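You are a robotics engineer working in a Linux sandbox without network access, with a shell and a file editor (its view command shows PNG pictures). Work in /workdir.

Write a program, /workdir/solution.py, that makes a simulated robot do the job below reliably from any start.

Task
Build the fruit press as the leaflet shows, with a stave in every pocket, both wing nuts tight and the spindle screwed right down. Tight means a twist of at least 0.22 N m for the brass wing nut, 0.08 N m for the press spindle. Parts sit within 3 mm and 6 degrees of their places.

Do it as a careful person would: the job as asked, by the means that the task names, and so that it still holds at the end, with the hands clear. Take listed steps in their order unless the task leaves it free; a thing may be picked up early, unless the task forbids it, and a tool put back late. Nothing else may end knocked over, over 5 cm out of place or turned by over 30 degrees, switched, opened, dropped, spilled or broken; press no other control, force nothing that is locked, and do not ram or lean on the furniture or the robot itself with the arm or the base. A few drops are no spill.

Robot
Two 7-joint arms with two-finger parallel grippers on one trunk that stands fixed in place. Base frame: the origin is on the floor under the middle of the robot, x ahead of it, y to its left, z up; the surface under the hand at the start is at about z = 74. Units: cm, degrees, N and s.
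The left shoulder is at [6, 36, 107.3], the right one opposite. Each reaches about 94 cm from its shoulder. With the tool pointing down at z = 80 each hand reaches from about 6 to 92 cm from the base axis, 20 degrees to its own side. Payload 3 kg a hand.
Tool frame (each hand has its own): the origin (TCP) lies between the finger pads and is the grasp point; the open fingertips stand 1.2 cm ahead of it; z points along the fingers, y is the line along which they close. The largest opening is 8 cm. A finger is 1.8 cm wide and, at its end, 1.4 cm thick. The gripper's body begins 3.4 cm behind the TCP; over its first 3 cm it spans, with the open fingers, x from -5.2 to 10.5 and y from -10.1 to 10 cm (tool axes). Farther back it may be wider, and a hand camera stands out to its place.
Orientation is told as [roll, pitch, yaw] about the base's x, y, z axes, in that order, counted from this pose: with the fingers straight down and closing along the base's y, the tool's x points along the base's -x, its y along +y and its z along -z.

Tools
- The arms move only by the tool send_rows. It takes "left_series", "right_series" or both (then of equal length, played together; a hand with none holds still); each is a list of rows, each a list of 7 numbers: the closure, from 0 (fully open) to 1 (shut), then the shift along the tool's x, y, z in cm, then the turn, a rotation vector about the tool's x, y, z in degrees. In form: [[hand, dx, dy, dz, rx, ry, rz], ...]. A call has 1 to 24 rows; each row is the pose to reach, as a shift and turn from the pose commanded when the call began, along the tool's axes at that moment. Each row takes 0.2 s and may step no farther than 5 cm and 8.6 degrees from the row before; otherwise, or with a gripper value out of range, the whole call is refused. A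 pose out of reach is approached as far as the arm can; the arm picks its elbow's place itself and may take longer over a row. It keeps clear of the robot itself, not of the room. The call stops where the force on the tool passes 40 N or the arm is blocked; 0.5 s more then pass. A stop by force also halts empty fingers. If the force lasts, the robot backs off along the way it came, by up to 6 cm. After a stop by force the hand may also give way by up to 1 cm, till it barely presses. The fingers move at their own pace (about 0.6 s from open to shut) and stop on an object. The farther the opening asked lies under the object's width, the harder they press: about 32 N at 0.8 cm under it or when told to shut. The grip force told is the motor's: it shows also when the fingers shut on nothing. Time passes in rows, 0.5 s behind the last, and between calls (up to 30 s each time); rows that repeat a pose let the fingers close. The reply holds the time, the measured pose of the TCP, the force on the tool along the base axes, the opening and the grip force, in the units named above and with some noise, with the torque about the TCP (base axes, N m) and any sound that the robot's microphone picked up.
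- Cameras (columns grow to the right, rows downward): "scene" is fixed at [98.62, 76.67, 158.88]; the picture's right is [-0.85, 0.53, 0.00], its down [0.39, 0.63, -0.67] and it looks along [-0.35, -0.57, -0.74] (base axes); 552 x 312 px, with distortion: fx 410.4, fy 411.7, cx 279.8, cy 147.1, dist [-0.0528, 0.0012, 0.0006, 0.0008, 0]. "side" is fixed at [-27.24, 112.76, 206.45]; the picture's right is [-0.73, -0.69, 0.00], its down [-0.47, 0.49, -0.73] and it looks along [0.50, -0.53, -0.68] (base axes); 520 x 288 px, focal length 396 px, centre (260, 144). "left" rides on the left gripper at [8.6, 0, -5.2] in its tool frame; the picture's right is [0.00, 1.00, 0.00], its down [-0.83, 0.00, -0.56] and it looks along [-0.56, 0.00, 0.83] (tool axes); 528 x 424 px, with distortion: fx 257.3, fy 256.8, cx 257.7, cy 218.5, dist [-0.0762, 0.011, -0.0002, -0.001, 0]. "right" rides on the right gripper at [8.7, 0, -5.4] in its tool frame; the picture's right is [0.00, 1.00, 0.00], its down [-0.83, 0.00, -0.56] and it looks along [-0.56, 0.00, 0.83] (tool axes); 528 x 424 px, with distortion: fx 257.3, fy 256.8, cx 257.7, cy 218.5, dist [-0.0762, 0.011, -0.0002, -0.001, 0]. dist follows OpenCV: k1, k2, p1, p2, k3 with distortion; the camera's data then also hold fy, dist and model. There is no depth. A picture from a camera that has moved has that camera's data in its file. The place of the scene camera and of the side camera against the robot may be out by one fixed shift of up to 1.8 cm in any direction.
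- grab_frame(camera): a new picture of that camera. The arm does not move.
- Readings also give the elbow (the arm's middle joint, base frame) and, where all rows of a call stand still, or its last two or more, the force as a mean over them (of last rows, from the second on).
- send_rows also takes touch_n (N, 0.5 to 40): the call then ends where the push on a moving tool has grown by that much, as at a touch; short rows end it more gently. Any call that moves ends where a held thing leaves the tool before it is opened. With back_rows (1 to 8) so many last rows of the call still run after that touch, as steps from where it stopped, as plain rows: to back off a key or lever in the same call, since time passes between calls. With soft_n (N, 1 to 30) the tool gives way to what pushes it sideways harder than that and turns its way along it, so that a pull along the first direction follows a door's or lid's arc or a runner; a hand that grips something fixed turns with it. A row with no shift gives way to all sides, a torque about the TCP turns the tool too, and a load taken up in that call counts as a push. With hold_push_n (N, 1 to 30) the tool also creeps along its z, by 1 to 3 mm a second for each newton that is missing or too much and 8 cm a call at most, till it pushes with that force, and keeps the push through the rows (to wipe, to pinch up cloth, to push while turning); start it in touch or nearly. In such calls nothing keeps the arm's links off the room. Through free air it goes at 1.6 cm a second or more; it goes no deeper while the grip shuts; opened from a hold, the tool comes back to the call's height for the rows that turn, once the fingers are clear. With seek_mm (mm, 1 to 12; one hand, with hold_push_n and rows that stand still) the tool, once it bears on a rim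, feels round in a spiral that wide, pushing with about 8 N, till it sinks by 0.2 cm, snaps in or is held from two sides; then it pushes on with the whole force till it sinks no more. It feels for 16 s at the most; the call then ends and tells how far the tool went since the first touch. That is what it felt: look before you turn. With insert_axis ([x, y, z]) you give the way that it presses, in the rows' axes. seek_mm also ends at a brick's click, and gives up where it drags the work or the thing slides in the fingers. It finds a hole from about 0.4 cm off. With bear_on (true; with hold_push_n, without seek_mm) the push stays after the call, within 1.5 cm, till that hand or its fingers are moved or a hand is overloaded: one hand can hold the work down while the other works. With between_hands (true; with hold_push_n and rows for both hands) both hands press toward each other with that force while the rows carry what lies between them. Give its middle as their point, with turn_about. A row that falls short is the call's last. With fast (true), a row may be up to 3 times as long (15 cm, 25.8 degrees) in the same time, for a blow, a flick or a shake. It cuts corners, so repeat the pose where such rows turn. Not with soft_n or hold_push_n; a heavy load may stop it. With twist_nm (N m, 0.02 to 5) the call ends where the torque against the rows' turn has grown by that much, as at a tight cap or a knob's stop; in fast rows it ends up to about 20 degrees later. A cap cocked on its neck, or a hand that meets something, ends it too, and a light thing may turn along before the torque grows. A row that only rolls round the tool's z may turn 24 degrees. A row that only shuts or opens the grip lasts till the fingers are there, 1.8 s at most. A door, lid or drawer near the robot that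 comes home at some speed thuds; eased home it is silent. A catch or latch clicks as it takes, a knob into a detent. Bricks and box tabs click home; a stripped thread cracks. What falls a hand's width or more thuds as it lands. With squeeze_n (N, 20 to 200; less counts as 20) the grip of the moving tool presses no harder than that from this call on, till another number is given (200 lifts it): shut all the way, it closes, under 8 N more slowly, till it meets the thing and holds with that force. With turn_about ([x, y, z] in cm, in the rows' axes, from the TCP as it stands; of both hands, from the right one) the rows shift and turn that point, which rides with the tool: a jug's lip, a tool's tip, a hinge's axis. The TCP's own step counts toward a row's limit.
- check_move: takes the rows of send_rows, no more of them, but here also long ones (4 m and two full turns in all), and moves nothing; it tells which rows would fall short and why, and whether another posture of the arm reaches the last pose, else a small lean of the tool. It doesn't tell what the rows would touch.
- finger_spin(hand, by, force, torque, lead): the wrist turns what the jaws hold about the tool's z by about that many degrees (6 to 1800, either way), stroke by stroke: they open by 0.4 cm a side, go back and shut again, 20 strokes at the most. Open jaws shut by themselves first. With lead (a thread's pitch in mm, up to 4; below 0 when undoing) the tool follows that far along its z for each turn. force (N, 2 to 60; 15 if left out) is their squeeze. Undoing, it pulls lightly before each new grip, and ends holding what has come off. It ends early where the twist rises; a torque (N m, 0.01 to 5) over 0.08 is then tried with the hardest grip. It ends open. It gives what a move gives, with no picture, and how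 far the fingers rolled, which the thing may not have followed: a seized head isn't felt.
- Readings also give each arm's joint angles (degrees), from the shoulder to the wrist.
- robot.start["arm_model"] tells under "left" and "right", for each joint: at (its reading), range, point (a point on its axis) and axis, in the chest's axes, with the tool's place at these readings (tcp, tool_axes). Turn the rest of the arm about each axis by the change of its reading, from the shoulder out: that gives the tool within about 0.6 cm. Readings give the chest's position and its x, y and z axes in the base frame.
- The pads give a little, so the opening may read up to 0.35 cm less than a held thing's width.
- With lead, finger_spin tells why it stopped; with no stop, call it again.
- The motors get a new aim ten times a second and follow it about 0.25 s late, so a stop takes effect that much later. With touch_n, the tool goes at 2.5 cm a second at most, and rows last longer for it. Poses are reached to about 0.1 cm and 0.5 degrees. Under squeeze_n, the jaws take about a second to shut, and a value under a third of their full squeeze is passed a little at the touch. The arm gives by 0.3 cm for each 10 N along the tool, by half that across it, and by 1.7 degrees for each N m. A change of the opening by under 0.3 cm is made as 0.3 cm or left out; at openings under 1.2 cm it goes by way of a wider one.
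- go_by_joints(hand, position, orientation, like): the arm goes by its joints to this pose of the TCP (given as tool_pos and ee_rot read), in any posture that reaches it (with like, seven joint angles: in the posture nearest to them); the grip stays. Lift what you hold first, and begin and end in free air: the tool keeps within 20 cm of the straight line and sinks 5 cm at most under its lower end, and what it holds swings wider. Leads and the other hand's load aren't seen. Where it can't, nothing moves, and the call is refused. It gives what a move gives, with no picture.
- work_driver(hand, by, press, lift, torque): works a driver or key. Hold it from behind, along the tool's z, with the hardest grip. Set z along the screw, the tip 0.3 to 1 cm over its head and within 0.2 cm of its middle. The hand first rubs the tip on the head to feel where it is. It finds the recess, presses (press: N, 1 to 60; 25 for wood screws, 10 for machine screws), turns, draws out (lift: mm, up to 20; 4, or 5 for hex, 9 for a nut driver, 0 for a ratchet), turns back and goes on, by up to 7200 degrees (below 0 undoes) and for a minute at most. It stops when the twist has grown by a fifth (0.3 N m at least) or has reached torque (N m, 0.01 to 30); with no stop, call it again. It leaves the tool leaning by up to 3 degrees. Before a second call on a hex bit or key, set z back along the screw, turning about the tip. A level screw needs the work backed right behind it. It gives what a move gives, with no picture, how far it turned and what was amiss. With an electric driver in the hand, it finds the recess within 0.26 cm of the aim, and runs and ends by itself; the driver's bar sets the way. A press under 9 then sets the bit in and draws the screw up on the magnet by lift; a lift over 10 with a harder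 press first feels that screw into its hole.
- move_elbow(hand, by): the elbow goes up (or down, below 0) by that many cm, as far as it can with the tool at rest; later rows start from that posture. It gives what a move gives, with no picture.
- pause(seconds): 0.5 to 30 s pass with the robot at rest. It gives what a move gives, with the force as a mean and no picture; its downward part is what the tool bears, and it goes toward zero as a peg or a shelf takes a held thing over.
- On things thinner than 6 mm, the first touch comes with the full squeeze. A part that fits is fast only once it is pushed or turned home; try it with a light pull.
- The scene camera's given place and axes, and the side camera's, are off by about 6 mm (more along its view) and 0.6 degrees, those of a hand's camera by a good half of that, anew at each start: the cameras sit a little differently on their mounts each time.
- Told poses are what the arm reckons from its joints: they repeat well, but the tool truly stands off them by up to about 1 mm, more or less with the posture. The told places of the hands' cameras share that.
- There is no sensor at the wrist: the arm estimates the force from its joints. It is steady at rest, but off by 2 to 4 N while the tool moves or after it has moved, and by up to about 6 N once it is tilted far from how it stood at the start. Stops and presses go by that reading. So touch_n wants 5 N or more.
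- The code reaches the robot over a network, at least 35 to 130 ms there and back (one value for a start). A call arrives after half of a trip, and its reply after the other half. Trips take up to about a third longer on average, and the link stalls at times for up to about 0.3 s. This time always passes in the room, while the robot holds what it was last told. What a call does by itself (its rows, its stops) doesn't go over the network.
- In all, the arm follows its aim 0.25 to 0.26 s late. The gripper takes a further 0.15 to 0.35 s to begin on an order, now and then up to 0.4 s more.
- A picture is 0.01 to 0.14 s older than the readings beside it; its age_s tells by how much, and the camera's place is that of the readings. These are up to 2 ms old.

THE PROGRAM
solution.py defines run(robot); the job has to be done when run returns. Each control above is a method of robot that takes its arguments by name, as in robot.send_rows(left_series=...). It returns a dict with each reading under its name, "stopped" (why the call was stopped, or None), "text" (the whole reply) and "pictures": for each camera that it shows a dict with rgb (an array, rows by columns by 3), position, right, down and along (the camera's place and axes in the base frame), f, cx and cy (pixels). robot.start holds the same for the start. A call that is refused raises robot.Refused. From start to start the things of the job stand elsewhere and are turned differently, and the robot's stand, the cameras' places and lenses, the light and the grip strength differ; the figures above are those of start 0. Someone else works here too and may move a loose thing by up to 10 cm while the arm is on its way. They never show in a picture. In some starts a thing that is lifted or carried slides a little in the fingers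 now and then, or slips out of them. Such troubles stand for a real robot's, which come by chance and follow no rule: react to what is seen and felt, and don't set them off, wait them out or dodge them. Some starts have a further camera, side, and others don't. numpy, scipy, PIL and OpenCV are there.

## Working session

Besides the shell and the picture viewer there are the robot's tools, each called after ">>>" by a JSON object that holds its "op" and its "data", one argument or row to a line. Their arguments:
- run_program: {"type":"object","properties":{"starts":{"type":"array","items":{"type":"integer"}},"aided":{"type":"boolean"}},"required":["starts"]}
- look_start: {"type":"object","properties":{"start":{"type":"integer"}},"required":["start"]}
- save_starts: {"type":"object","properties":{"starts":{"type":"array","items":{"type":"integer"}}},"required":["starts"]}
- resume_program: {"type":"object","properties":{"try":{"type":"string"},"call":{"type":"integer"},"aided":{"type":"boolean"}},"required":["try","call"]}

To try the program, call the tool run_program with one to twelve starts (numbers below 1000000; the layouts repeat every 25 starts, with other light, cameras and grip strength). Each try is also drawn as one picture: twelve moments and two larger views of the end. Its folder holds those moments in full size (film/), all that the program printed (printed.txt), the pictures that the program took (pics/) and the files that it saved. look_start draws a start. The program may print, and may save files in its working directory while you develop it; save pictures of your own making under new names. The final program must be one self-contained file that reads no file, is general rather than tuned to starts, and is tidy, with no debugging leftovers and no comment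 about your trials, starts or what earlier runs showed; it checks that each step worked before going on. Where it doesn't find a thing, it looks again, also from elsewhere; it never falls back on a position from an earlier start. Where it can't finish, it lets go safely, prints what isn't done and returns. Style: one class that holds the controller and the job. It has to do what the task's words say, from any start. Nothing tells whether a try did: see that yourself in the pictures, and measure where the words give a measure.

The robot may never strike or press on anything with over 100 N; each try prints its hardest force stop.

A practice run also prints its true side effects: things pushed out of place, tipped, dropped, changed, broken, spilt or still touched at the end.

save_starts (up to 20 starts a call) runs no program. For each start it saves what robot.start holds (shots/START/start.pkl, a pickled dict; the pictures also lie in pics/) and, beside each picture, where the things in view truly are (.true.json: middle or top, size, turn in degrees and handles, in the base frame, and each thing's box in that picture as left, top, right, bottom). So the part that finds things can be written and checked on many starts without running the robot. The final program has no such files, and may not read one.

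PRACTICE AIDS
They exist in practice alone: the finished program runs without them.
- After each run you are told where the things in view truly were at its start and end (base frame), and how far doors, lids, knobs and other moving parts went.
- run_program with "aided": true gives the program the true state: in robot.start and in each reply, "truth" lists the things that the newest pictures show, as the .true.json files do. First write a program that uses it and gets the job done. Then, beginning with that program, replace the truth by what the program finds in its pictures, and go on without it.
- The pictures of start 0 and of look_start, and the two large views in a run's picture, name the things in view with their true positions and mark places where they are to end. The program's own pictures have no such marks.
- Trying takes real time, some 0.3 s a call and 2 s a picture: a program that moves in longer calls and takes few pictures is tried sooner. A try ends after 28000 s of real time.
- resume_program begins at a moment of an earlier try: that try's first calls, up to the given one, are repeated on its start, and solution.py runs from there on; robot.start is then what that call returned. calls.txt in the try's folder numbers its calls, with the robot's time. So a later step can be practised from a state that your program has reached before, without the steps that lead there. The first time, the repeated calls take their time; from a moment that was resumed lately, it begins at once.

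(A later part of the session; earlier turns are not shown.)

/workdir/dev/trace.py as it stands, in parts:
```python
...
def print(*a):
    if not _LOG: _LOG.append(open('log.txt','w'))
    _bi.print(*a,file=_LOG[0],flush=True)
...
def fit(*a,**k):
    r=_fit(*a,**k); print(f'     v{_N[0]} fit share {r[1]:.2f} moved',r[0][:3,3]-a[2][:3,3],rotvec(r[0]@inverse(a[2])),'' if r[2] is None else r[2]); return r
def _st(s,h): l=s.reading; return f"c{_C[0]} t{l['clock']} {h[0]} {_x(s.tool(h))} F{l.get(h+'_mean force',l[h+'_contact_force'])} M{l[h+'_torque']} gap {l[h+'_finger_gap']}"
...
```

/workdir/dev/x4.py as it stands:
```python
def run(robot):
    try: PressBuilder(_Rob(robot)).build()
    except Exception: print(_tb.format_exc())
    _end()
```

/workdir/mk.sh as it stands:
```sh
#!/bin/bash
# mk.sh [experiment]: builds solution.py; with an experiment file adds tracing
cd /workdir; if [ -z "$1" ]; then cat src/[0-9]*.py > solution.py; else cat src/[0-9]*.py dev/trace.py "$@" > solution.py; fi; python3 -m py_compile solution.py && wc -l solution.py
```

>>> {"op": "run_program", "data": {
  "starts": [169,170,171,172,173,174,175,176,177,178,179,180],
  "aided": true
}}

```text
start 169: the program ran to its end; ended at 1569 s after 913 calls; force stops 0; side effects: none; picture: runs/066_start169/film.png
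truly, at the start (base frame, cm): press pan middle [77.2, 8.5, 81.7], turned 1.0 degrees; drain plate middle [79.1, 26.4, 75.3], turned 113.0 degrees; beech stave middle [55.1, 40.0, 79.0], turned -94.0 degrees; beech stave middle [54.7, 34.7, 79.0], turned -94.0 degrees; beech stave middle [54.3, 29.3, 79.0], turned -94.0 degrees; beech stave middle [53.9, 23.9, 79.0], turned -94.0 degrees; beech stave middle [60.0, 39.7, 79.0], turned -94.0 degrees; beech stave middle [59.7, 34.3, 79.0], turned -94.0 degrees; beech stave middle [59.3, 28.9, 79.0], turned -94.0 degrees; beech stave middle [58.9, 23.5, 79.0], turned -94.0 degrees; beech stave middle [65.0, 39.3, 79.0], turned -94.0 degrees; beech stave middle [64.6, 33.9, 79.0], turned -94.0 degrees; beech stave middle [64.3, 28.6, 79.0], turned -94.0 degrees; beech stave middle [63.9, 23.2, 79.0], turned -94.0 degrees; red hoop middle [90.8, -29.4, 74.8], turned 92.0 degrees; pressure plate middle [74.1, 45.1, 76.7], turned 99.0 degrees
truly, at the end (base frame, cm): press pan middle [62.5, 4.7, 81.7], turned -31.0 degrees; beech stave middle [66.7, 1.9, 81.5], turned -136.0 degrees; beech stave middle [64.3, 0.5, 81.5], turned 14.0 degrees; beech stave middle [61.6, 0.7, 81.5], turned -16.0 degrees; beech stave middle [59.3, 2.1, 81.5], turned -46.0 degrees; beech stave middle [58.0, 4.5, 81.5], turned -76.0 degrees; beech stave middle [58.1, 7.2, 81.5], turned -106.0 degrees; beech stave middle [59.5, 9.5, 81.5], turned -136.0 degrees; beech stave middle [61.9, 10.7, 81.5], turned 14.0 degrees; beech stave middle [64.5, 10.6, 81.5], turned -16.0 degrees; beech stave middle [66.8, 9.2, 81.5], turned -46.0 degrees; beech stave middle [68.1, 6.9, 81.5], turned -76.0 degrees; beech stave middle [68.2, 4.2, 81.5],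 turned -106.0 degrees; red hoop middle [63.3, 5.6, 85.5], turned 149.0 degrees; pressure plate middle [63.1, 5.7, 82.3], turned 67.0 degrees; press crossbar middle [63.2, 5.6, 88.4], turned 149.0 degrees
HOOP built off 0.15 z 85.4 tilt 0
HOOP knocked off 0.84 z 85.6 tilt 7
HOOP after True off 0.22 z 85.5 tilt 0
Trouble: the beam slipped out of the fingers.
The press is built.
Trouble: the hoop was askew.

start 170: the program ran to its end; ended at 1532 s after 903 calls; force stops 0; side effects: none; picture: runs/066_start170/film.png
truly, at the start (base frame, cm): press pan middle [68.8, 6.7, 81.7], turned 63.0 degrees; drain plate middle [90.0, 14.7, 75.3], turned 16.0 degrees; beech stave middle [59.8, 44.6, 79.0], turned -90.0 degrees; beech stave middle [59.8, 39.2, 79.0], turned -90.0 degrees; beech stave middle [59.8, 33.8, 79.0], turned -90.0 degrees; beech stave middle [59.7, 28.4, 79.0], turned -90.0 degrees; beech stave middle [64.8, 44.6, 79.0], turned -90.0 degrees; beech stave middle [64.8, 39.2, 79.0], turned -90.0 degrees; beech stave middle [64.8, 33.8, 79.0], turned -90.0 degrees; beech stave middle [64.7, 28.4, 79.0], turned -90.0 degrees; beech stave middle [69.8, 44.6, 79.0], turned -90.0 degrees; beech stave middle [69.8, 39.2, 79.0], turned -90.0 degrees; beech stave middle [69.8, 33.8, 79.0], turned -90.0 degrees; beech stave middle [69.7, 28.4, 79.0], turned -90.0 degrees; red hoop middle [83.3, -19.8, 74.8], turned -109.0 degrees; pressure plate middle [92.0, 30.5, 76.7], turned -50.0 degrees
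truly, at the end (base frame, cm): press pan middle [65.2, 6.1, 81.7], turned 110.0 degrees; drain plate middle [64.0, 5.7, 78.3], turned 67.0 degrees; beech stave middle [63.5, 10.8, 81.5], turned 5.0 degrees; beech stave middle [66.2, 10.4, 81.5], turned -24.0 degrees; beech stave middle [68.3, 8.7, 81.5], turned -55.0 degrees; beech stave middle [69.2, 6.1, 81.5], turned -84.0 degrees; beech stave middle [68.8, 3.4, 81.5], turned -115.0 degrees; beech stave middle [67.1, 1.4, 81.5], turned -144.0 degrees; beech stave middle [64.6, 0.4, 81.5], turned 5.0 degrees; beech stave middle [61.9, 0.8, 81.5], turned -25.0 degrees; beech stave middle [59.7, 2.6, 81.5], turned -55.0 degrees; beech stave middle [58.9, 5.2, 81.5], turned -85.0 degrees; beech stave middle [59.3, 7.9, 81.5], turned -115.0 degrees; beech stave middle [61.0, 9.9, 81.5], turned -145.0 degrees; red hoop middle [64.0, 5.5, 85.5], turned -70.0 degrees; pressure plate middle [64.0, 5.6, 82.3], turned 0.0 degrees
HOOP built off 0.03 z 85.4 tilt 0
HOOP knocked off 0.44 z 85.5 tilt 0
HOOP after True off 0.2 z 85.5 tilt 0
Trouble: the second nut slipped out of the fingers.
The press is built.
Trouble: the hoop was askew.

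start 171: the program ran to its end; ended at 1478 s after 876 calls; force stops 0; side effects: none; picture: runs/066_start171/film.png
truly, at the start (base frame, cm): press pan middle [76.1, -4.4, 81.7], turned -127.0 degrees; drain plate middle [79.0, 21.5, 75.3], turned -173.0 degrees; beech stave middle [58.2, 33.6, 79.0], turned -83.0 degrees; beech stave middle [58.9, 28.3, 79.0], turned -83.0 degrees; beech stave middle [59.5, 22.9, 79.0], turned -83.0 degrees; beech stave middle [60.2, 17.5, 79.0], turned -83.0 degrees; beech stave middle [63.2, 34.2, 79.0], turned -83.0 degrees; beech stave middle [63.9, 28.9, 79.0], turned -83.0 degrees; beech stave middle [64.5, 23.5, 79.0], turned -83.0 degrees; beech stave middle [65.2, 18.1, 79.0], turned -83.0 degrees; beech stave middle [68.2, 34.8, 79.0], turned -83.0 degrees; beech stave middle [68.8, 29.5, 79.0], turned -83.0 degrees; beech stave middle [69.5, 24.1, 79.0], turned -83.0 degrees; beech stave middle [70.1, 18.7, 79.0], turned -83.0 degrees; red hoop middle [84.2, -33.7, 74.8], turned -109.0 degrees; pressure plate middle [81.9, 32.7, 76.7], turned 91.0 degrees
truly, at the end (base frame, cm): press pan middle [61.9, -2.7, 81.7], turned -114.0 degrees; drain plate middle [63.0, -3.2, 78.3], turned -92.0 degrees; beech stave middle [59.7, -7.3, 81.5], turned -39.0 degrees; beech stave middle [58.0, -5.1, 81.5], turned -69.0 degrees; beech stave middle [57.9, -2.4, 81.5], turned -99.0 degrees; beech stave middle [59.0, 0.0, 81.5], turned -129.0 degrees; beech stave middle [61.0, 1.7, 81.5], turned -159.0 degrees; beech stave middle [63.7, 2.0, 81.5], turned -9.0 degrees; beech stave middle [66.3, 0.9, 81.5], turned -39.0 degrees; beech stave middle [67.7, -1.3, 81.5], turned -69.0 degrees; beech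 stave middle [68.2, -4.0, 81.5], turned -99.0 degrees; beech stave middle [66.9, -6.5, 81.5], turned -129.0 degrees; beech stave middle [64.9, -8.1, 81.5], turned -159.0 degrees; beech stave middle [62.2, -8.4, 81.5], turned -9.0 degrees; red hoop middle [62.9, -3.2, 85.5], turned -110.0 degrees; pressure plate middle [63.0, -3.2, 82.3], turned 53.0 degrees
HOOP built off 0.1 z 85.4 tilt 0
HOOP knocked off 0.63 z 85.6 tilt 4
HOOP after True off 0.1 z 85.5 tilt 0
Trouble: the fingers missed the beam.
Trouble: the first nut slipped out of the fingers.
The press is built.
Trouble: the hoop was askew.

start 172: the program ran to its end; ended at 1608 s after 914 calls; force stops 0; side effects: none; picture: runs/066_start172/film.png
truly, at the start (base frame, cm): press pan middle [65.1, 16.5, 81.7], turned 5.0 degrees; drain plate middle [85.5, 21.5, 75.3], turned 15.0 degrees; beech stave middle [51.5, 52.9, 79.0], turned -90.0 degrees; beech stave middle [51.5, 47.5, 79.0], turned -90.0 degrees; beech stave middle [51.5, 42.1, 79.0], turned -90.0 degrees; beech stave middle [51.5, 36.7, 79.0], turned -90.0 degrees; beech stave middle [56.5, 52.9, 79.0], turned -90.0 degrees; beech stave middle [56.5, 47.5, 79.0], turned -90.0 degrees; beech stave middle [56.5, 42.1, 79.0], turned -90.0 degrees; beech stave middle [56.5, 36.7, 79.0], turned -90.0 degrees; beech stave middle [61.5, 52.9, 79.0], turned -90.0 degrees; beech stave middle [61.5, 47.5, 79.0], turned -90.0 degrees; beech stave middle [61.5, 42.1, 79.0], turned -90.0 degrees; beech stave middle [61.5, 36.7, 79.0], turned -90.0 degrees; red hoop middle [74.8, -12.9, 74.8], turned 169.0 degrees; pressure plate middle [82.0, 35.9, 76.7], turned 29.0 degrees
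truly, at the end (base frame, cm): press pan middle [58.1, 12.8, 81.7], turned -53.0 degrees; drain plate middle [59.0, 13.4, 78.3], turned -53.0 degrees; beech stave middle [61.0, 8.6, 81.5], turned -158.0 degrees; beech stave middle [58.3, 8.3, 81.5], turned -8.0 degrees; beech stave middle [55.7, 9.4, 81.5], turned -38.0 degrees; beech stave middle [54.2, 11.6, 81.5], turned -68.0 degrees; beech stave middle [53.8, 14.2, 81.5], turned -98.0 degrees; beech stave middle [54.9, 16.7, 81.5], turned -128.0 degrees; beech stave middle [57.1, 18.4, 81.5], turned 22.0 degrees; beech stave middle [59.8, 18.7, 81.5], turned -8.0 degrees; beech stave middle [62.2, 17.7, 81.5], turned -38.0 degrees; beech stave middle [63.9, 15.5, 81.5], turned -68.0 degrees; beech stave middle [64.2, 12.8, 81.5], turned -98.0 degrees; beech stave middle [63.1, 10.3, 81.5], turned -128.0 degrees; red hoop middle [59.1, 13.5, 85.4], turned -50.0 degrees; pressure plate middle [59.0, 13.5, 82.3], turned 109.0 degrees
HOOP built off 0.09 z 85.4 tilt 0
HOOP knocked off 0.88 z 86.0 tilt 7
HOOP after True off 0.05 z 85.4 tilt 0
Trouble: the stave 3 is not seen in its place.
Trouble: the stave 5 is not seen in its place.
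Trouble: the plate is not where it was seen.
The press is built.
Trouble: the hoop was askew.

start 173: the program ran to its end; ended at 1513 s after 923 calls; force stops 0; side effects: none; picture: runs/066_start173/film.png
truly, at the start (base frame, cm): press pan middle [70.7, 3.3, 81.7], turned 115.0 degrees; drain plate middle [50.9, 7.4, 75.3], turned -99.0 degrees; beech stave middle [50.5, 43.1, 79.0], turned -76.0 degrees; beech stave middle [51.8, 37.9, 79.0], turned -76.0 degrees; beech stave middle [53.1, 32.7, 79.0], turned -76.0 degrees; beech stave middle [54.4, 27.4, 79.0], turned -76.0 degrees; beech stave middle [55.3, 44.4, 79.0], turned -76.0 degrees; beech stave middle [56.7, 39.1, 79.0], turned -76.0 degrees; beech stave middle [58.0, 33.9, 79.0], turned -76.0 degrees; beech stave middle [59.3, 28.6, 79.0], turned -76.0 degrees; beech stave middle [60.2, 45.6, 79.0], turned -76.0 degrees; beech stave middle [61.5, 40.3, 79.0], turned -76.0 degrees; beech stave middle [62.8, 35.1, 79.0], turned -76.0 degrees; beech stave middle [64.1, 29.9, 79.0], turned -76.0 degrees; red hoop middle [73.8, -27.3, 74.8], turned -58.0 degrees; pressure plate middle [80.9, 33.0, 76.7], turned 68.0 degrees
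truly, at the end (base frame, cm): press pan middle [67.0, 0.8, 81.7], turned 115.0 degrees; drain plate middle [66.0, 0.3, 78.3], turned -74.0 degrees; beech stave middle [65.1, 5.5, 81.5], turned 10.0 degrees; beech stave middle [67.8, 5.2, 81.5], turned -20.0 degrees; beech stave middle [70.0, 3.7, 81.5], turned -50.0 degrees; beech stave middle [71.2, 1.2, 81.5], turned -80.0 degrees; beech stave middle [70.9, -1.5, 81.5], turned -110.0 degrees; beech stave middle [69.3, -3.7, 81.5], turned -140.0 degrees; beech stave middle [66.8, -4.9, 81.5], turned 10.0 degrees; beech stave middle [64.2, -4.7, 81.5], turned -20.0 degrees; beech stave middle [61.9, -3.1, 81.5], turned -50.0 degrees; beech stave middle [60.8, -0.6, 81.5], turned -80.0 degrees; beech stave middle [61.0, 2.1, 81.5], turned -110.0 degrees; beech stave middle [62.6, 4.3, 81.5], turned -140.0 degrees; red hoop middle [65.9, 0.3, 85.4], turned 116.0 degrees; pressure plate middle [65.9, 0.4, 82.3], turned 18.0 degrees
HOOP built off 0.14 z 85.4 tilt 0
HOOP knocked off 0.46 z 85.5 tilt 0
HOOP after True off 0.01 z 85.4 tilt 0
Trouble: the stave 2 slipped out of the fingers.
Trouble: the stave 4 slipped out of the fingers.
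Trouble: the stave 5 slipped out of the fingers.
Trouble: the hoop slipped out of the fingers.
The press is built.
Trouble: the hoop was askew.

start 174: the program ran to its end; ended at 1491 s after 894 calls; force stops 0; side effects: none; picture: runs/066_start174/film.png
truly, at the start (base frame, cm): press pan middle [78.9, 5.5, 81.7], turned 119.0 degrees; drain plate middle [79.6, 34.0, 75.3], turned -22.0 degrees; beech stave middle [58.1, 42.9, 79.0], turned -83.0 degrees; beech stave middle [58.7, 37.6, 79.0], turned -83.0 degrees; beech stave middle [59.4, 32.2, 79.0], turned -83.0 degrees; beech stave middle [60.1, 26.9, 79.0], turned -83.0 degrees; beech stave middle [63.0, 43.6, 79.0], turned -83.0 degrees; beech stave middle [63.7, 38.2, 79.0], turned -83.0 degrees; beech stave middle [64.4, 32.9, 79.0], turned -83.0 degrees; beech stave middle [65.0, 27.5, 79.0], turned -83.0 degrees; beech stave middle [68.0, 44.2, 79.0], turned -83.0 degrees; beech stave middle [68.7, 38.8, 79.0], turned -83.0 degrees; beech stave middle [69.3, 33.5, 79.0], turned -83.0 degrees; beech stave middle [70.0, 28.1, 79.0], turned -83.0 degrees; red hoop middle [86.9, -20.7, 74.8], turned -87.0 degrees; pressure plate middle [83.0, 48.7, 76.7], turned 80.0 degrees
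truly, at the end (base frame, cm): press pan middle [67.3, 5.6, 81.7], turned 119.0 degrees; drain plate middle [66.3, 5.0, 78.3], turned 39.0 degrees; beech stave middle [65.0, 10.1, 81.5], turned 14.0 degrees; beech stave middle [67.7, 10.0, 81.5], turned -16.0 degrees; beech stave middle [70.0, 8.7, 81.5], turned -46.0 degrees; beech stave middle [71.3, 6.3, 81.5], turned -76.0 degrees; beech stave middle [71.3, 3.6, 81.5], turned -106.0 degrees; beech stave middle [70.0, 1.3, 81.5], turned -136.0 degrees; beech stave middle [67.6, 0.0, 81.5], turned 14.0 degrees; beech stave middle [64.9, 0.0, 81.5], turned -16.0 degrees; beech stave middle [62.7, 1.5, 81.5], turned -46.0 degrees; beech stave middle [61.4, 3.8, 81.5], turned -76.0 degrees; beech stave middle [61.2, 6.5, 81.5], turned -106.0 degrees; beech stave middle [62.6, 8.8, 81.5], turned -136.0 degrees; red hoop middle [66.1, 4.8, 85.5], turned -61.0 degrees; pressure plate middle [66.3, 5.1, 82.3], turned 20.0 degrees
HOOP built off 0.05 z 85.4 tilt 0
HOOP knocked off 0.77 z 85.7 tilt 8
HOOP after True off 0.27 z 85.5 tilt 0
The press is built.
Trouble: the hoop was askew.

start 175: the program ran to its end; ended at 1491 s after 855 calls; force stops 0; side effects: none; picture: runs/066_start175/film.png
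truly, at the start (base frame, cm): press pan middle [67.7, 14.6, 81.7], turned -173.0 degrees; drain plate middle [89.2, 35.7, 75.3], turned 173.0 degrees; beech stave middle [49.4, 49.0, 79.0], turned -86.0 degrees; beech stave middle [49.8, 43.6, 79.0], turned -86.0 degrees; beech stave middle [50.1, 38.2, 79.0], turned -86.0 degrees; beech stave middle [50.5, 32.8, 79.0], turned -86.0 degrees; beech stave middle [54.4, 49.3, 79.0], turned -86.0 degrees; beech stave middle [54.7, 43.9, 79.0], turned -86.0 degrees; beech stave middle [55.1, 38.5, 79.0], turned -86.0 degrees; beech stave middle [55.5, 33.1, 79.0], turned -86.0 degrees; beech stave middle [59.4, 49.6, 79.0], turned -86.0 degrees; beech stave middle [59.7, 44.3, 79.0], turned -86.0 degrees; beech stave middle [60.1, 38.9, 79.0], turned -86.0 degrees; beech stave middle [60.5, 33.5, 79.0], turned -86.0 degrees; red hoop middle [72.5, -11.7, 74.8], turned -95.0 degrees; pressure plate middle [71.2, 47.6, 76.7], turned -87.0 degrees
truly, at the end (base frame, cm): press pan middle [58.4, 14.3, 81.7], turned 145.0 degrees; drain plate middle [57.6, 13.3, 78.3], turned -57.0 degrees; beech stave middle [54.3, 17.4, 81.5], turned -140.0 degrees; beech stave middle [56.8, 18.5, 81.5], turned 10.0 degrees; beech stave middle [59.4, 18.2, 81.5], turned -20.0 degrees; beech stave middle [61.6, 16.6, 81.5], turned -50.0 degrees; beech stave middle [62.9, 14.2, 81.5], turned -80.0 degrees; beech stave middle [62.6, 11.5, 81.5], turned -110.0 degrees; beech stave middle [61.1, 9.3, 81.5], turned -140.0 degrees; beech stave middle [58.6, 8.2, 81.5], turned 10.0 degrees; beech stave middle [56.0, 8.6, 81.5], turned -20.0 degrees; beech stave middle [53.9, 10.1, 81.5], turned -50.0 degrees; beech stave middle [52.5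, 12.4, 81.5], turned -80.0 degrees; beech stave middle [52.8, 15.1, 81.5], turned -110.0 degrees; red hoop middle [57.6, 13.2, 85.5], turned -35.0 degrees; pressure plate middle [57.7, 13.3, 82.3], turned -138.0 degrees
HOOP built off 0.08 z 85.4 tilt 0
HOOP knocked off 0.74 z 85.6 tilt 7
HOOP after True off 0.16 z 85.5 tilt 0
Trouble: the beam is not where it was seen.
The press is built.
Trouble: the hoop was askew.

start 176: the program ran to its end; ended at 1459 s after 879 calls; force stops 0; side effects: none; picture: runs/066_start176/film.png
truly, at the start (base frame, cm): press pan middle [76.0, 16.2, 81.7], turned 172.0 degrees; drain plate middle [82.6, 38.7, 75.3], turned 58.0 degrees; beech stave middle [56.8, 51.6, 79.0], turned -84.0 degrees; beech stave middle [57.3, 46.2, 79.0], turned -84.0 degrees; beech stave middle [57.9, 40.8, 79.0], turned -84.0 degrees; beech stave middle [58.5, 35.5, 79.0], turned -84.0 degrees; beech stave middle [61.8, 52.1, 79.0], turned -84.0 degrees; beech stave middle [62.3, 46.7, 79.0], turned -84.0 degrees; beech stave middle [62.9, 41.3, 79.0], turned -84.0 degrees; beech stave middle [63.4, 36.0, 79.0], turned -84.0 degrees; beech stave middle [66.7, 52.6, 79.0], turned -84.0 degrees; beech stave middle [67.3, 47.2, 79.0], turned -84.0 degrees; beech stave middle [67.9, 41.9, 79.0], turned -84.0 degrees; beech stave middle [68.4, 36.5, 79.0], turned -84.0 degrees; red hoop middle [86.7, -17.6, 74.8], turned 12.0 degrees; pressure plate middle [77.6, 61.4, 76.7], turned -75.0 degrees
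truly, at the end (base frame, cm): press pan middle [64.7, 12.1, 81.7], turned 135.0 degrees; drain plate middle [63.8, 11.3, 78.3], turned 29.0 degrees; beech stave middle [61.2, 15.8, 81.5], turned -150.0 degrees; beech stave middle [63.8, 16.5, 81.5], turned 0.0 degrees; beech stave middle [66.4, 15.8, 81.5], turned -30.0 degrees; beech stave middle [68.3, 13.9, 81.5], turned -60.0 degrees; beech stave middle [69.0, 11.3, 81.5], turned -90.0 degrees; beech stave middle [68.5, 8.7, 81.5], turned -120.0 degrees; beech stave middle [66.5, 6.8, 81.5], turned -150.0 degrees; beech stave middle [63.9, 6.0, 81.5], turned 0.0 degrees; beech stave middle [61.3, 6.9, 81.5], turned -30.0 degrees; beech stave middle [59.5, 8.7, 81.5], turned -60.0 degrees; beech stave middle [58.6, 11.3, 81.5], turned -90.0 degrees; beech stave middle [59.3, 13.9, 81.5], turned -120.0 degrees; red hoop middle [63.8, 11.2, 85.5], turned 137.0 degrees; pressure plate middle [63.8, 11.3, 82.3], turned -134.0 degrees
HOOP built off 0.16 z 85.4 tilt 0
HOOP knocked off 0.64 z 85.6 tilt 6
HOOP after True off 0.07 z 85.5 tilt 0
The press is built.
Trouble: the hoop was askew.

start 177: the program ran to its end; ended at 1494 s after 881 calls; force stops 0; side effects: none; picture: runs/066_start177/film.png
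truly, at the start (base frame, cm): press pan middle [73.9, 14.1, 81.7], turned 104.0 degrees; drain plate middle [74.3, 41.5, 75.3], turned -178.0 degrees; beech stave middle [51.7, 51.4, 79.0], turned -90.0 degrees; beech stave middle [51.7, 46.0, 79.0], turned -90.0 degrees; beech stave middle [51.7, 40.6, 79.0], turned -90.0 degrees; beech stave middle [51.7, 35.2, 79.0], turned -90.0 degrees; beech stave middle [56.7, 51.4, 79.0], turned -90.0 degrees; beech stave middle [56.7, 46.0, 79.0], turned -90.0 degrees; beech stave middle [56.7, 40.6, 79.0], turned -90.0 degrees; beech stave middle [56.7, 35.2, 79.0], turned -90.0 degrees; beech stave middle [61.7, 51.5, 79.0], turned -90.0 degrees; beech stave middle [61.7, 46.1, 79.0], turned -90.0 degrees; beech stave middle [61.7, 40.7, 79.0], turned -90.0 degrees; beech stave middle [61.7, 35.3, 79.0], turned -90.0 degrees; red hoop middle [80.1, -16.3, 74.8], turned 141.0 degrees; pressure plate middle [86.9, 50.3, 76.7], turned 20.0 degrees
truly, at the end (base frame, cm): press pan middle [64.3, 8.5, 81.7], turned 117.0 degrees; drain plate middle [63.4, 7.9, 78.3], turned 135.0 degrees; beech stave middle [62.1, 13.1, 81.5], turned 12.0 degrees; beech stave middle [64.9, 13.0, 81.5], turned -18.0 degrees; beech stave middle [67.2, 11.5, 81.5], turned -48.0 degrees; beech stave middle [68.4, 9.1, 81.5], turned -78.0 degrees; beech stave middle [68.3, 6.4, 81.5], turned -108.0 degrees; beech stave middle [66.9, 4.1, 81.5], turned -138.0 degrees; beech stave middle [64.4, 2.8, 81.5], turned 12.0 degrees; beech stave middle [61.7, 2.9, 81.5], turned -18.0 degrees; beech stave middle [59.4, 4.4, 81.5], turned -48.0 degrees; beech stave middle [58.1, 6.8, 81.5], turned -78.0 degrees; beech stave middle [58.3, 9.6, 81.5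], turned -108.0 degrees; beech stave middle [59.7, 11.8, 81.5], turned -138.0 degrees; red hoop middle [63.3, 8.0, 85.4], turned 118.0 degrees; pressure plate middle [63.3, 7.9, 82.3], turned -72.0 degrees
HOOP built off 0.06 z 85.4 tilt 0
HOOP knocked off 0.5 z 85.5 tilt 0
HOOP after True off 0.08 z 85.4 tilt 0
Trouble: the fingers missed the beam.
The press is built.
Trouble: the hoop was askew.

start 178: the program ran to its end; ended at 1509 s after 888 calls; force stops 0; side effects: none; picture: runs/066_start178/film.png
truly, at the start (base frame, cm): press pan middle [60.8, -0.5, 81.7], turned 81.0 degrees; drain plate middle [79.1, 25.4, 75.3], turned -111.0 degrees; beech stave middle [49.7, 34.8, 79.0], turned -83.0 degrees; beech stave middle [50.4, 29.5, 79.0], turned -83.0 degrees; beech stave middle [51.0, 24.1, 79.0], turned -83.0 degrees; beech stave middle [51.7, 18.7, 79.0], turned -83.0 degrees; beech stave middle [54.7, 35.4, 79.0], turned -83.0 degrees; beech stave middle [55.3, 30.1, 79.0], turned -83.0 degrees; beech stave middle [56.0, 24.7, 79.0], turned -83.0 degrees; beech stave middle [56.6, 19.4, 79.0], turned -83.0 degrees; beech stave middle [59.6, 36.0, 79.0], turned -83.0 degrees; beech stave middle [60.3, 30.7, 79.0], turned -83.0 degrees; beech stave middle [61.0, 25.3, 79.0], turned -83.0 degrees; beech stave middle [61.6, 20.0, 79.0], turned -83.0 degrees; red hoop middle [78.4, -31.1, 74.8], turned 85.0 degrees; pressure plate middle [76.4, 42.8, 76.7], turned 64.0 degrees
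truly, at the end (base frame, cm): press pan middle [60.8, -0.5, 81.7], turned 81.0 degrees; drain plate middle [59.7, -0.3, 78.3], turned -137.0 degrees; beech stave middle [61.7, 4.5, 81.5], turned -24.0 degrees; beech stave middle [63.8, 2.9, 81.5], turned -54.0 degrees; beech stave middle [64.8, 0.3, 81.5], turned -84.0 degrees; beech stave middle [64.4, -2.4, 81.5], turned -114.0 degrees; beech stave middle [62.7, -4.5, 81.5], turned -144.0 degrees; beech stave middle [60.2, -5.5, 81.5], turned 6.0 degrees; beech stave middle [57.5, -5.1, 81.5], turned -24.0 degrees; beech stave middle [55.3, -3.4, 81.5], turned -54.0 degrees; beech stave middle [54.3, -0.8, 81.5], turned -84.0 degrees; beech stave middle [54.8, 1.9, 81.5], turned -114.0 degrees; beech stave middle [56.5, 4.0, 81.5], turned -144.0 degrees; beech stave middle [59.0, 5.0, 81.5], turned 6.0 degrees; red hoop middle [59.6, -0.3, 85.4], turned -99.0 degrees; pressure plate middle [59.7, -0.2, 82.3], turned 53.0 degrees
HOOP built off 0.02 z 85.4 tilt 0
HOOP knocked off 0.39 z 85.5 tilt 0
HOOP after True off 0.02 z 85.4 tilt 0
Trouble: the drain is not where it was seen.
Trouble: the hoop slipped out of the fingers.
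Trouble: the beam slipped out of the fingers.
Trouble: the spindle slipped out of the fingers.
The press is built.
Trouble: the hoop was askew.

start 179: the program ran to its end; ended at 1529 s after 898 calls; force stops 0; side effects: none; picture: runs/066_start179/film.png
truly, at the start (base frame, cm): press pan middle [71.3, 1.3, 81.7], turned -97.0 degrees; drain plate middle [75.0, 23.9, 75.3], turned -19.0 degrees; beech stave middle [53.3, 41.1, 79.0], turned -88.0 degrees; beech stave middle [53.5, 35.8, 79.0], turned -88.0 degrees; beech stave middle [53.7, 30.4, 79.0], turned -88.0 degrees; beech stave middle [53.9, 25.0, 79.0], turned -88.0 degrees; beech stave middle [58.3, 41.3, 79.0], turned -88.0 degrees; beech stave middle [58.5, 35.9, 79.0], turned -88.0 degrees; beech stave middle [58.7, 30.5, 79.0], turned -88.0 degrees; beech stave middle [58.9, 25.1, 79.0], turned -88.0 degrees; beech stave middle [63.3, 41.5, 79.0], turned -88.0 degrees; beech stave middle [63.5, 36.1, 79.0], turned -88.0 degrees; beech stave middle [63.7, 30.7, 79.0], turned -88.0 degrees; beech stave middle [63.9, 25.3, 79.0], turned -88.0 degrees; red hoop middle [73.1, -25.3, 74.8], turned 90.0 degrees; pressure plate middle [79.0, 44.4, 76.7], turned 33.0 degrees
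truly, at the end (base frame, cm): press pan middle [63.9, 2.9, 81.7], turned -66.0 degrees; drain plate middle [65.0, 3.5, 78.3], turned -54.0 degrees; beech stave middle [65.8, -1.8, 81.5], turned 9.0 degrees; beech stave middle [63.1, -1.5, 81.5], turned -21.0 degrees; beech stave middle [61.1, 0.2, 81.5], turned -51.0 degrees; beech stave middle [60.0, 2.6, 81.5], turned -81.0 degrees; beech stave middle [60.0, 5.3, 81.5], turned -111.0 degrees; beech stave middle [61.7, 7.5, 81.5], turned -141.0 degrees; beech stave middle [64.2, 8.5, 81.5], turned 9.0 degrees; beech stave middle [66.8, 8.2, 81.5], turned -21.0 degrees; beech stave middle [69.0, 6.7, 81.5], turned -51.0 degrees; beech stave middle [70.1, 4.2, 81.5], turned -81.0 degrees; beech stave middle [69.9, 1.6, 81.5], turned -111.0 degrees; beech stave middle [68.3, -0.7, 81.5], turned -141.0 degrees; red hoop middle [64.8, 3.2, 85.5], turned -66.0 degrees; pressure plate middle [65.0, 3.3, 82.3], turned -17.0 degrees
HOOP built off 0.15 z 85.4 tilt 0
HOOP knocked off 0.85 z 85.7 tilt 8
HOOP after True off 0.27 z 85.5 tilt 0
The press is built.
Trouble: the hoop was askew.

start 180: the program ran to its end; ended at 1395 s after 833 calls; force stops 0; side effects: none; picture: runs/066_start180/film.png
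truly, at the start (base frame, cm): press pan middle [50.7, 12.7, 81.7], turned -170.0 degrees; drain plate middle [68.1, 31.5, 75.3], turned 149.0 degrees; beech stave middle [41.9, 43.2, 79.0], turned -70.0 degrees; beech stave middle [43.8, 38.1, 79.0], turned -70.0 degrees; beech stave middle [45.6, 33.0, 79.0], turned -70.0 degrees; beech stave middle [47.4, 27.9, 79.0], turned -70.0 degrees; beech stave middle [46.6, 44.9, 79.0], turned -70.0 degrees; beech stave middle [48.5, 39.8, 79.0], turned -70.0 degrees; beech stave middle [50.3, 34.7, 79.0], turned -70.0 degrees; beech stave middle [52.1, 29.6, 79.0], turned -70.0 degrees; beech stave middle [51.3, 46.6, 79.0], turned -70.0 degrees; beech stave middle [53.2, 41.5, 79.0], turned -70.0 degrees; beech stave middle [55.0, 36.4, 79.0], turned -70.0 degrees; beech stave middle [56.8, 31.3, 79.0], turned -70.0 degrees; red hoop middle [63.1, -14.5, 74.8], turned 92.0 degrees; pressure plate middle [70.5, 45.4, 76.7], turned 161.0 degrees
truly, at the end (base frame, cm): press pan middle [50.7, 12.7, 81.7], turned -169.0 degrees; drain plate middle [51.0, 11.5, 78.3], turned 160.0 degrees; beech stave middle [45.7, 11.9, 81.5], turned -94.0 degrees; beech stave middle [46.6, 14.5, 81.5], turned -125.0 degrees; beech stave middle [48.7, 16.3, 81.5], turned -154.0 degrees; beech stave middle [51.4, 16.8, 81.5], turned -4.0 degrees; beech stave middle [53.9, 15.9, 81.5], turned -35.0 degrees; beech stave middle [55.7, 13.8, 81.5], turned -64.0 degrees; beech stave middle [56.2, 11.1, 81.5], turned -94.0 degrees; beech stave middle [55.3, 8.5, 81.5], turned -125.0 degrees; beech stave middle [53.2, 6.7, 81.5], turned -154.0 degrees; beech stave middle [50.5, 6.4, 81.5], turned -5.0 degrees; beech stave middle [47.9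, 7.2, 81.5], turned -34.0 degrees; beech stave middle [46.2, 9.3, 81.5], turned -64.0 degrees; red hoop middle [51.0, 11.6, 85.5], turned -170.0 degrees; pressure plate middle [51.1, 11.6, 82.3], turned 142.0 degrees
HOOP built off 0.09 z 85.4 tilt 0
HOOP knocked off 0.4 z 85.5 tilt 0
HOOP after True off 0.11 z 85.5 tilt 0
The press is built.
Trouble: the hoop was askew.
```

```bash
cd /workdir && grep -B4 -A12 "is not seen in its place" runs/066_start172/log.txt | cut -c1-170 | head -50; grep -h "shown_at stave" runs/06[356]*/log.txt | awk '{print $(NF-2), $NF}' | python3 -c "
import sys,numpy as np
A=np.loadtxt(sys.stdin); print(len(A)); print(np.percentile(A,[0,1,2,5,25,50],axis=0).T)"; for r in runs/06[56]_*; do grep -A60 "===== check_hoop" $r/log.txt | grep -v "pan True" | grep "fit share" | head -8 | tail -3 | tr '\n' '|' | sed 's/  */ /g; s/fit share//g' | cut -c1-220; echo; done
```

```text
    lower left -0.02 err [0.04 0.01] [-0.13  0.24 -0.06] c198 t356.2 l [ 63.92  15.5   93.65 -68.1    0.5 ] F[1.1, -0.2, -0.4] M[0.0, 0.06, -0.05] gap 0.84
    lower left 0.32 err [-0.01  0.04] [-0.24 -0.02 -0.06] c202 t362.2 l [ 63.87  15.53  85.69 -68.1    0.36] F[0.6, -2.5, 0.4] M[0.23, 0.27, 0.02] gap 0.84 stop
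     v45 fit share 0.73 moved [-0.17  0.45  0.  ] [0. 0. 0.] 
    shown_at stave 3 0.00 colour 0.94
Trouble: the stave 3 is not seen in its place.
     v47 fit share 0.81 moved [-0.04  0.03  0.  ] [0. 0. 0.] 
    shown_at stave 3 0.81 colour 0.78
     v47 fit share 0.81 moved [-0.04  0.03  0.  ] [0. 0. 0.] 
    shown_at stave 3 0.81 colour 0.78
== STATE fit_partstave3 after call 212
The stave 3 is in place.
===== fit_part ('stave 4',) c 212 t 375.2 v 47
     v48 fit share 0.70 moved [ 0.01 -0.    0.  ] [0.   0.   0.18] 
     v48 fit share 0.70 moved [ 0.01 -0.    0.  ] [0.   0.   0.18] 
     v48 fit share 0.70 moved [ 0.01 -0.    0.  ] [0.   0.   0.18] 
    lower left 0.07 err [ 0.01 -0.01] [-0.    0.2   0.26] c218 t385.7 l [ 61.42  52.87  83.27 -89.8    0.2 ] F[0.6, 0.2, 0.1] M[-0.02, 0.15, -0.07] gap 3.44
    grip 0.8
--
    lower left -0.03 err [0.02 0.03] [0.09 0.02 0.06] c257 t442.1 l [59.72 18.83 93.59 -7.8   0.1 ] F[0.1, -0.6, 0.6] M[0.04, 0.06, -0.04] gap 0.84
    lower left 0.36 err [ 0.02 -0.02] [0.09 0.02 0.06] c259 t446.4 l [59.72 18.78 85.68 -7.8   0.1 ] F[1.1, -0.7, -0.6] M[0.11, 0.3, -0.16] gap 0.84 stop
     v54 fit share 0.83 moved [-0.42  0.05  0.  ] [0. 0. 0.] 
    shown_at stave 5 0.00 colour 0.90
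Trouble: the stave 5 is not seen in its place.
     v56 fit share 0.88 moved [ 0.03 -0.02  0.  ] [0. 0. 0.] 
    shown_at stave 5 0.88 colour 0.88
     v56 fit share 0.88 moved [ 0.03 -0.02  0.  ] [0. 0. 0.] 
    shown_at stave 5 0.88 colour 0.88
== STATE fit_partstave5 after call 269
The stave 5 is in place.
===== fit_part ('stave 6',) c 269 t 457.7 v 56
     v57 fit share 0.73 moved [-0.01 -0.01  0.  ] [0.   0.   0.04] 
     v57 fit share 0.73 moved [-0.01 -0.01  0.  ] [0.   0.   0.04] 
     v57 fit share 0.73 moved [-0.01 -0.01  0.  ] [0.   0.   0.04] 
    lower left 0.03 err [-0.03  0.01] [ 0.1 -0.   0.1] c275 t467.9 l [ 56.4   42.11  83.23 -90.     0.1 ] F[1.7, -1.2, 0.2] M[0.06, 0.14, 0.0] gap 3.44
    grip 0.84
465
[[0.    0.    0.    0.    0.83  0.88 ]
 [0.    0.    0.    0.422 0.58  0.64 ]]
 v99  0.87 moved [ 0.11 -0.09 0.09] [-1.1 -0.94 -0.3 ] | v99  0.87 moved [ 0.11 -0.09 0.09] [-1.12 -0.94 -0.33] | v99  0.87 moved [ 0.11 -0.09 0.09] [-1.12 -0.94 -0.33] |

 v93  0.83 moved [0.09 0.12 0.07] [-2.25 -1.15 -0.95] | v93  0.83 moved [0.09 0.12 0.07] [-2.26 -1.15 -0.95] | v93  0.83 moved [0.09 0.12 0.07] [-2.26 -1.15 -0.95] |

 v107  0.85 moved [0.09 0.02 0.16] [-1.34 -0.51 -0.53] | v107  0.85 moved [0.09 0.02 0.16] [-1.35 -0.51 -0.54] | v107  0.85 moved [0.09 0.02 0.16] [-1.35 -0.49 -0.54] |

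 v96  0.89 moved [0.08 0.13 0.16] [-2.31 -0.98 -1.07] | v96  0.89 moved [0.08 0.14 0.16] [-2.3 -0.95 -1.07] | v96  0.89 moved [0.08 0.14 0.16] [-2.31 -0.96 -1.07] |

 v99  0.91 moved [0.05 0.05 0.05] [-1.54 -0.68 1.11] | v99  0.91 moved [0.05 0.05 0.05] [-1.55 -0.69 1.11] | v99  0.91 moved [0.05 0.05 0.05] [-1.56 -0.69 1.11] |

 v104  0.83 moved [0.07 0.1 0.05] [-1.2 -0.4 1.03] | v104  0.83 moved [0.07 0.1 0.05] [-1.17 -0.43 1.04] | v104  0.83 moved [0.06 0.1 0.05] [-1.23 -0.39 1.04] |

 v103  0.91 moved [0.03 0.02 0. ] [ 0. 0. -3.95] | v103  0.71 moved [-0.05 -0.01 0. ] [ 0. 0. -2.17] | v103  0.58 moved [-0.04 0.1 0.08] [-1.48 -0.51 2.41] |

 v94  0.87 moved [0.08 0.13 0.13] [-1.24 0.11 -0.57] | v94  0.87 moved [0.08 0.13 0.13] [-1.25 0.11 -0.57] | v94  0.87 moved [0.08 0.13 0.13] [-1.25 0.11 -0.57] |

 v92  0.89 moved [ 0.01 -0.08 0.09] [ 0.48 -0.59 -0.9 ] | v92  0.90 moved [ 0.01 -0.08 0.09] [ 0.47 -0.6 -0.9 ] | v92  0.90 moved [ 0.01 -0.08 0.09] [ 0.48 -0.59 -0.89] |

 v95  0.88 moved [0.14 0.04 0.08] [-1.92 -0.92 3.61] | v95  0.88 moved [0.14 0.04 0.08] [-1.92 -0.92 3.61] | v95  0.88 moved [0.14 0.04 0.09] [-1.9 -0.91 3.61] |

 v142  0.94 moved [-0.14 -0.04 0.08] [ 0.15 -0.45 0.13] | v142  0.94 moved [-0.15 -0.04 0.08] [ 0.15 -0.48 0.12] | v142  0.93 moved [-0.14 -0.04 0.09] [ 0.26 -0.49 0.12] |

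 v150  0.00 moved [0. 0. 0.] [0. 0. 0.] | v153  0.60 moved [ 0.06 -0.02 0. ] [0. 0. 0.43] | v153  0.38 moved [-0.09 -0.08 0. ] [0. 0. 1.82] |

 v99  0.50 moved [ 0.03 -0.14 0. ] [ 0. 0. -0.25] | v99  0.51 moved [ 0.03 -0.14 0. ] [ 0. 0. -0.24] | v101  0.95 moved [-0.01 -0.05 0. ] [0. 0. 0.06] |

 v102  0.56 moved [-0.06 0.09 0. ] [0. 0. 1.05] | v102  0.57 moved [-0.06 0.09 0. ] [0. 0. 1.05] | v104  0.92 moved [-0.01 -0.01 0. ] [0. 0. 0.57] |

 v100  0.53 moved [0.02 0.06 0. ] [0. 0. 0.68] | v100  0.53 moved [0.02 0.05 0. ] [0. 0. 0.67] | v102  0.79 moved [-0. 0.03 0. ] [0. 0. 4.37] |

 v103  0.91 moved [-0.07 0.15 0.16] [-1.38 -0.69 -3.01] | v104  0.48 moved [-0.06 0.08 0. ] [0. 0. 0.34] | v104  0.60 moved [-0.07 0.07 0. ] [ 0. 0. -3.31] |

 v106  0.55 moved [-0.12 0.06 0. ] [0. 0. 0.2] | v106  0.55 moved [-0.12 0.06 0. ] [0. 0. 0.2] | v108  0.97 moved [-0.02 0. 0. ] [0. 0. 0.01] |

 v93  0.66 moved [-0.01 -0.04 0. ] [0. 0. 1.56] | v93  0.65 moved [-0.01 -0.04 0. ] [0. 0. 1.56] | v95  0.94 moved [0.02 0. 0. ] [0. 0. 1.18] |

 v98  0.56 moved [-0.05 -0.01 0. ] [0. 0. 0.86] | v98  0.56 moved [-0.05 -0.01 0. ] [0. 0. 0.86] | v100  1.00 moved [ 0.01 -0.02 0. ] [0. 0. 0.07] |

 v98  0.49 moved [0. 0.03 0. ] [ 0. 0. -0.34] | v98  0.48 moved [-0. 0.03 0. ] [ 0. 0. -0.32] | v100  0.94 moved [-0.01 -0.02 0. ] [0. 0. 1.14] |

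 v99  0.55 moved [-0.14 -0.04 0. ] [ 0. 0. -0.15] | v99  0.55 moved [-0.14 -0.04 0. ] [ 0. 0. -0.15] | v101  0.93 moved [-0.01 -0.02 0. ] [0. 0. 0.04] |

 v109  0.63 moved [ 0.01 -0.02 0. ] [0. 0. 0.45] | v109  0.64 moved [ 0.01 -0.02 0. ] [0. 0. 0.44] | v111  0.92 moved [ 0.01 -0.01 0. ] [ 0. 0. -0.18] |

 v93  0.61 moved [-0.1 -0.01 0. ] [0. 0. 0.42] | v93  0.61 moved [-0.1 -0.01 0. ] [0. 0. 0.41] | v95  1.00 moved [ 0.03 -0.04 0. ] [ 0. 0. -0.08] |

 v90  0.66 moved [ 0.02 -0.09 0. ] [ 0. 0. -0.07] | v90  0.66 moved [ 0.02 -0.09 0. ] [ 0. 0. -0.07] | v92  0.98 moved [0.01 0. 0. ] [0. 0. 0.05] |
```

```bash
cd /workdir && ./mk.sh dev/x4.py
```

```text
2054 solution.py
```

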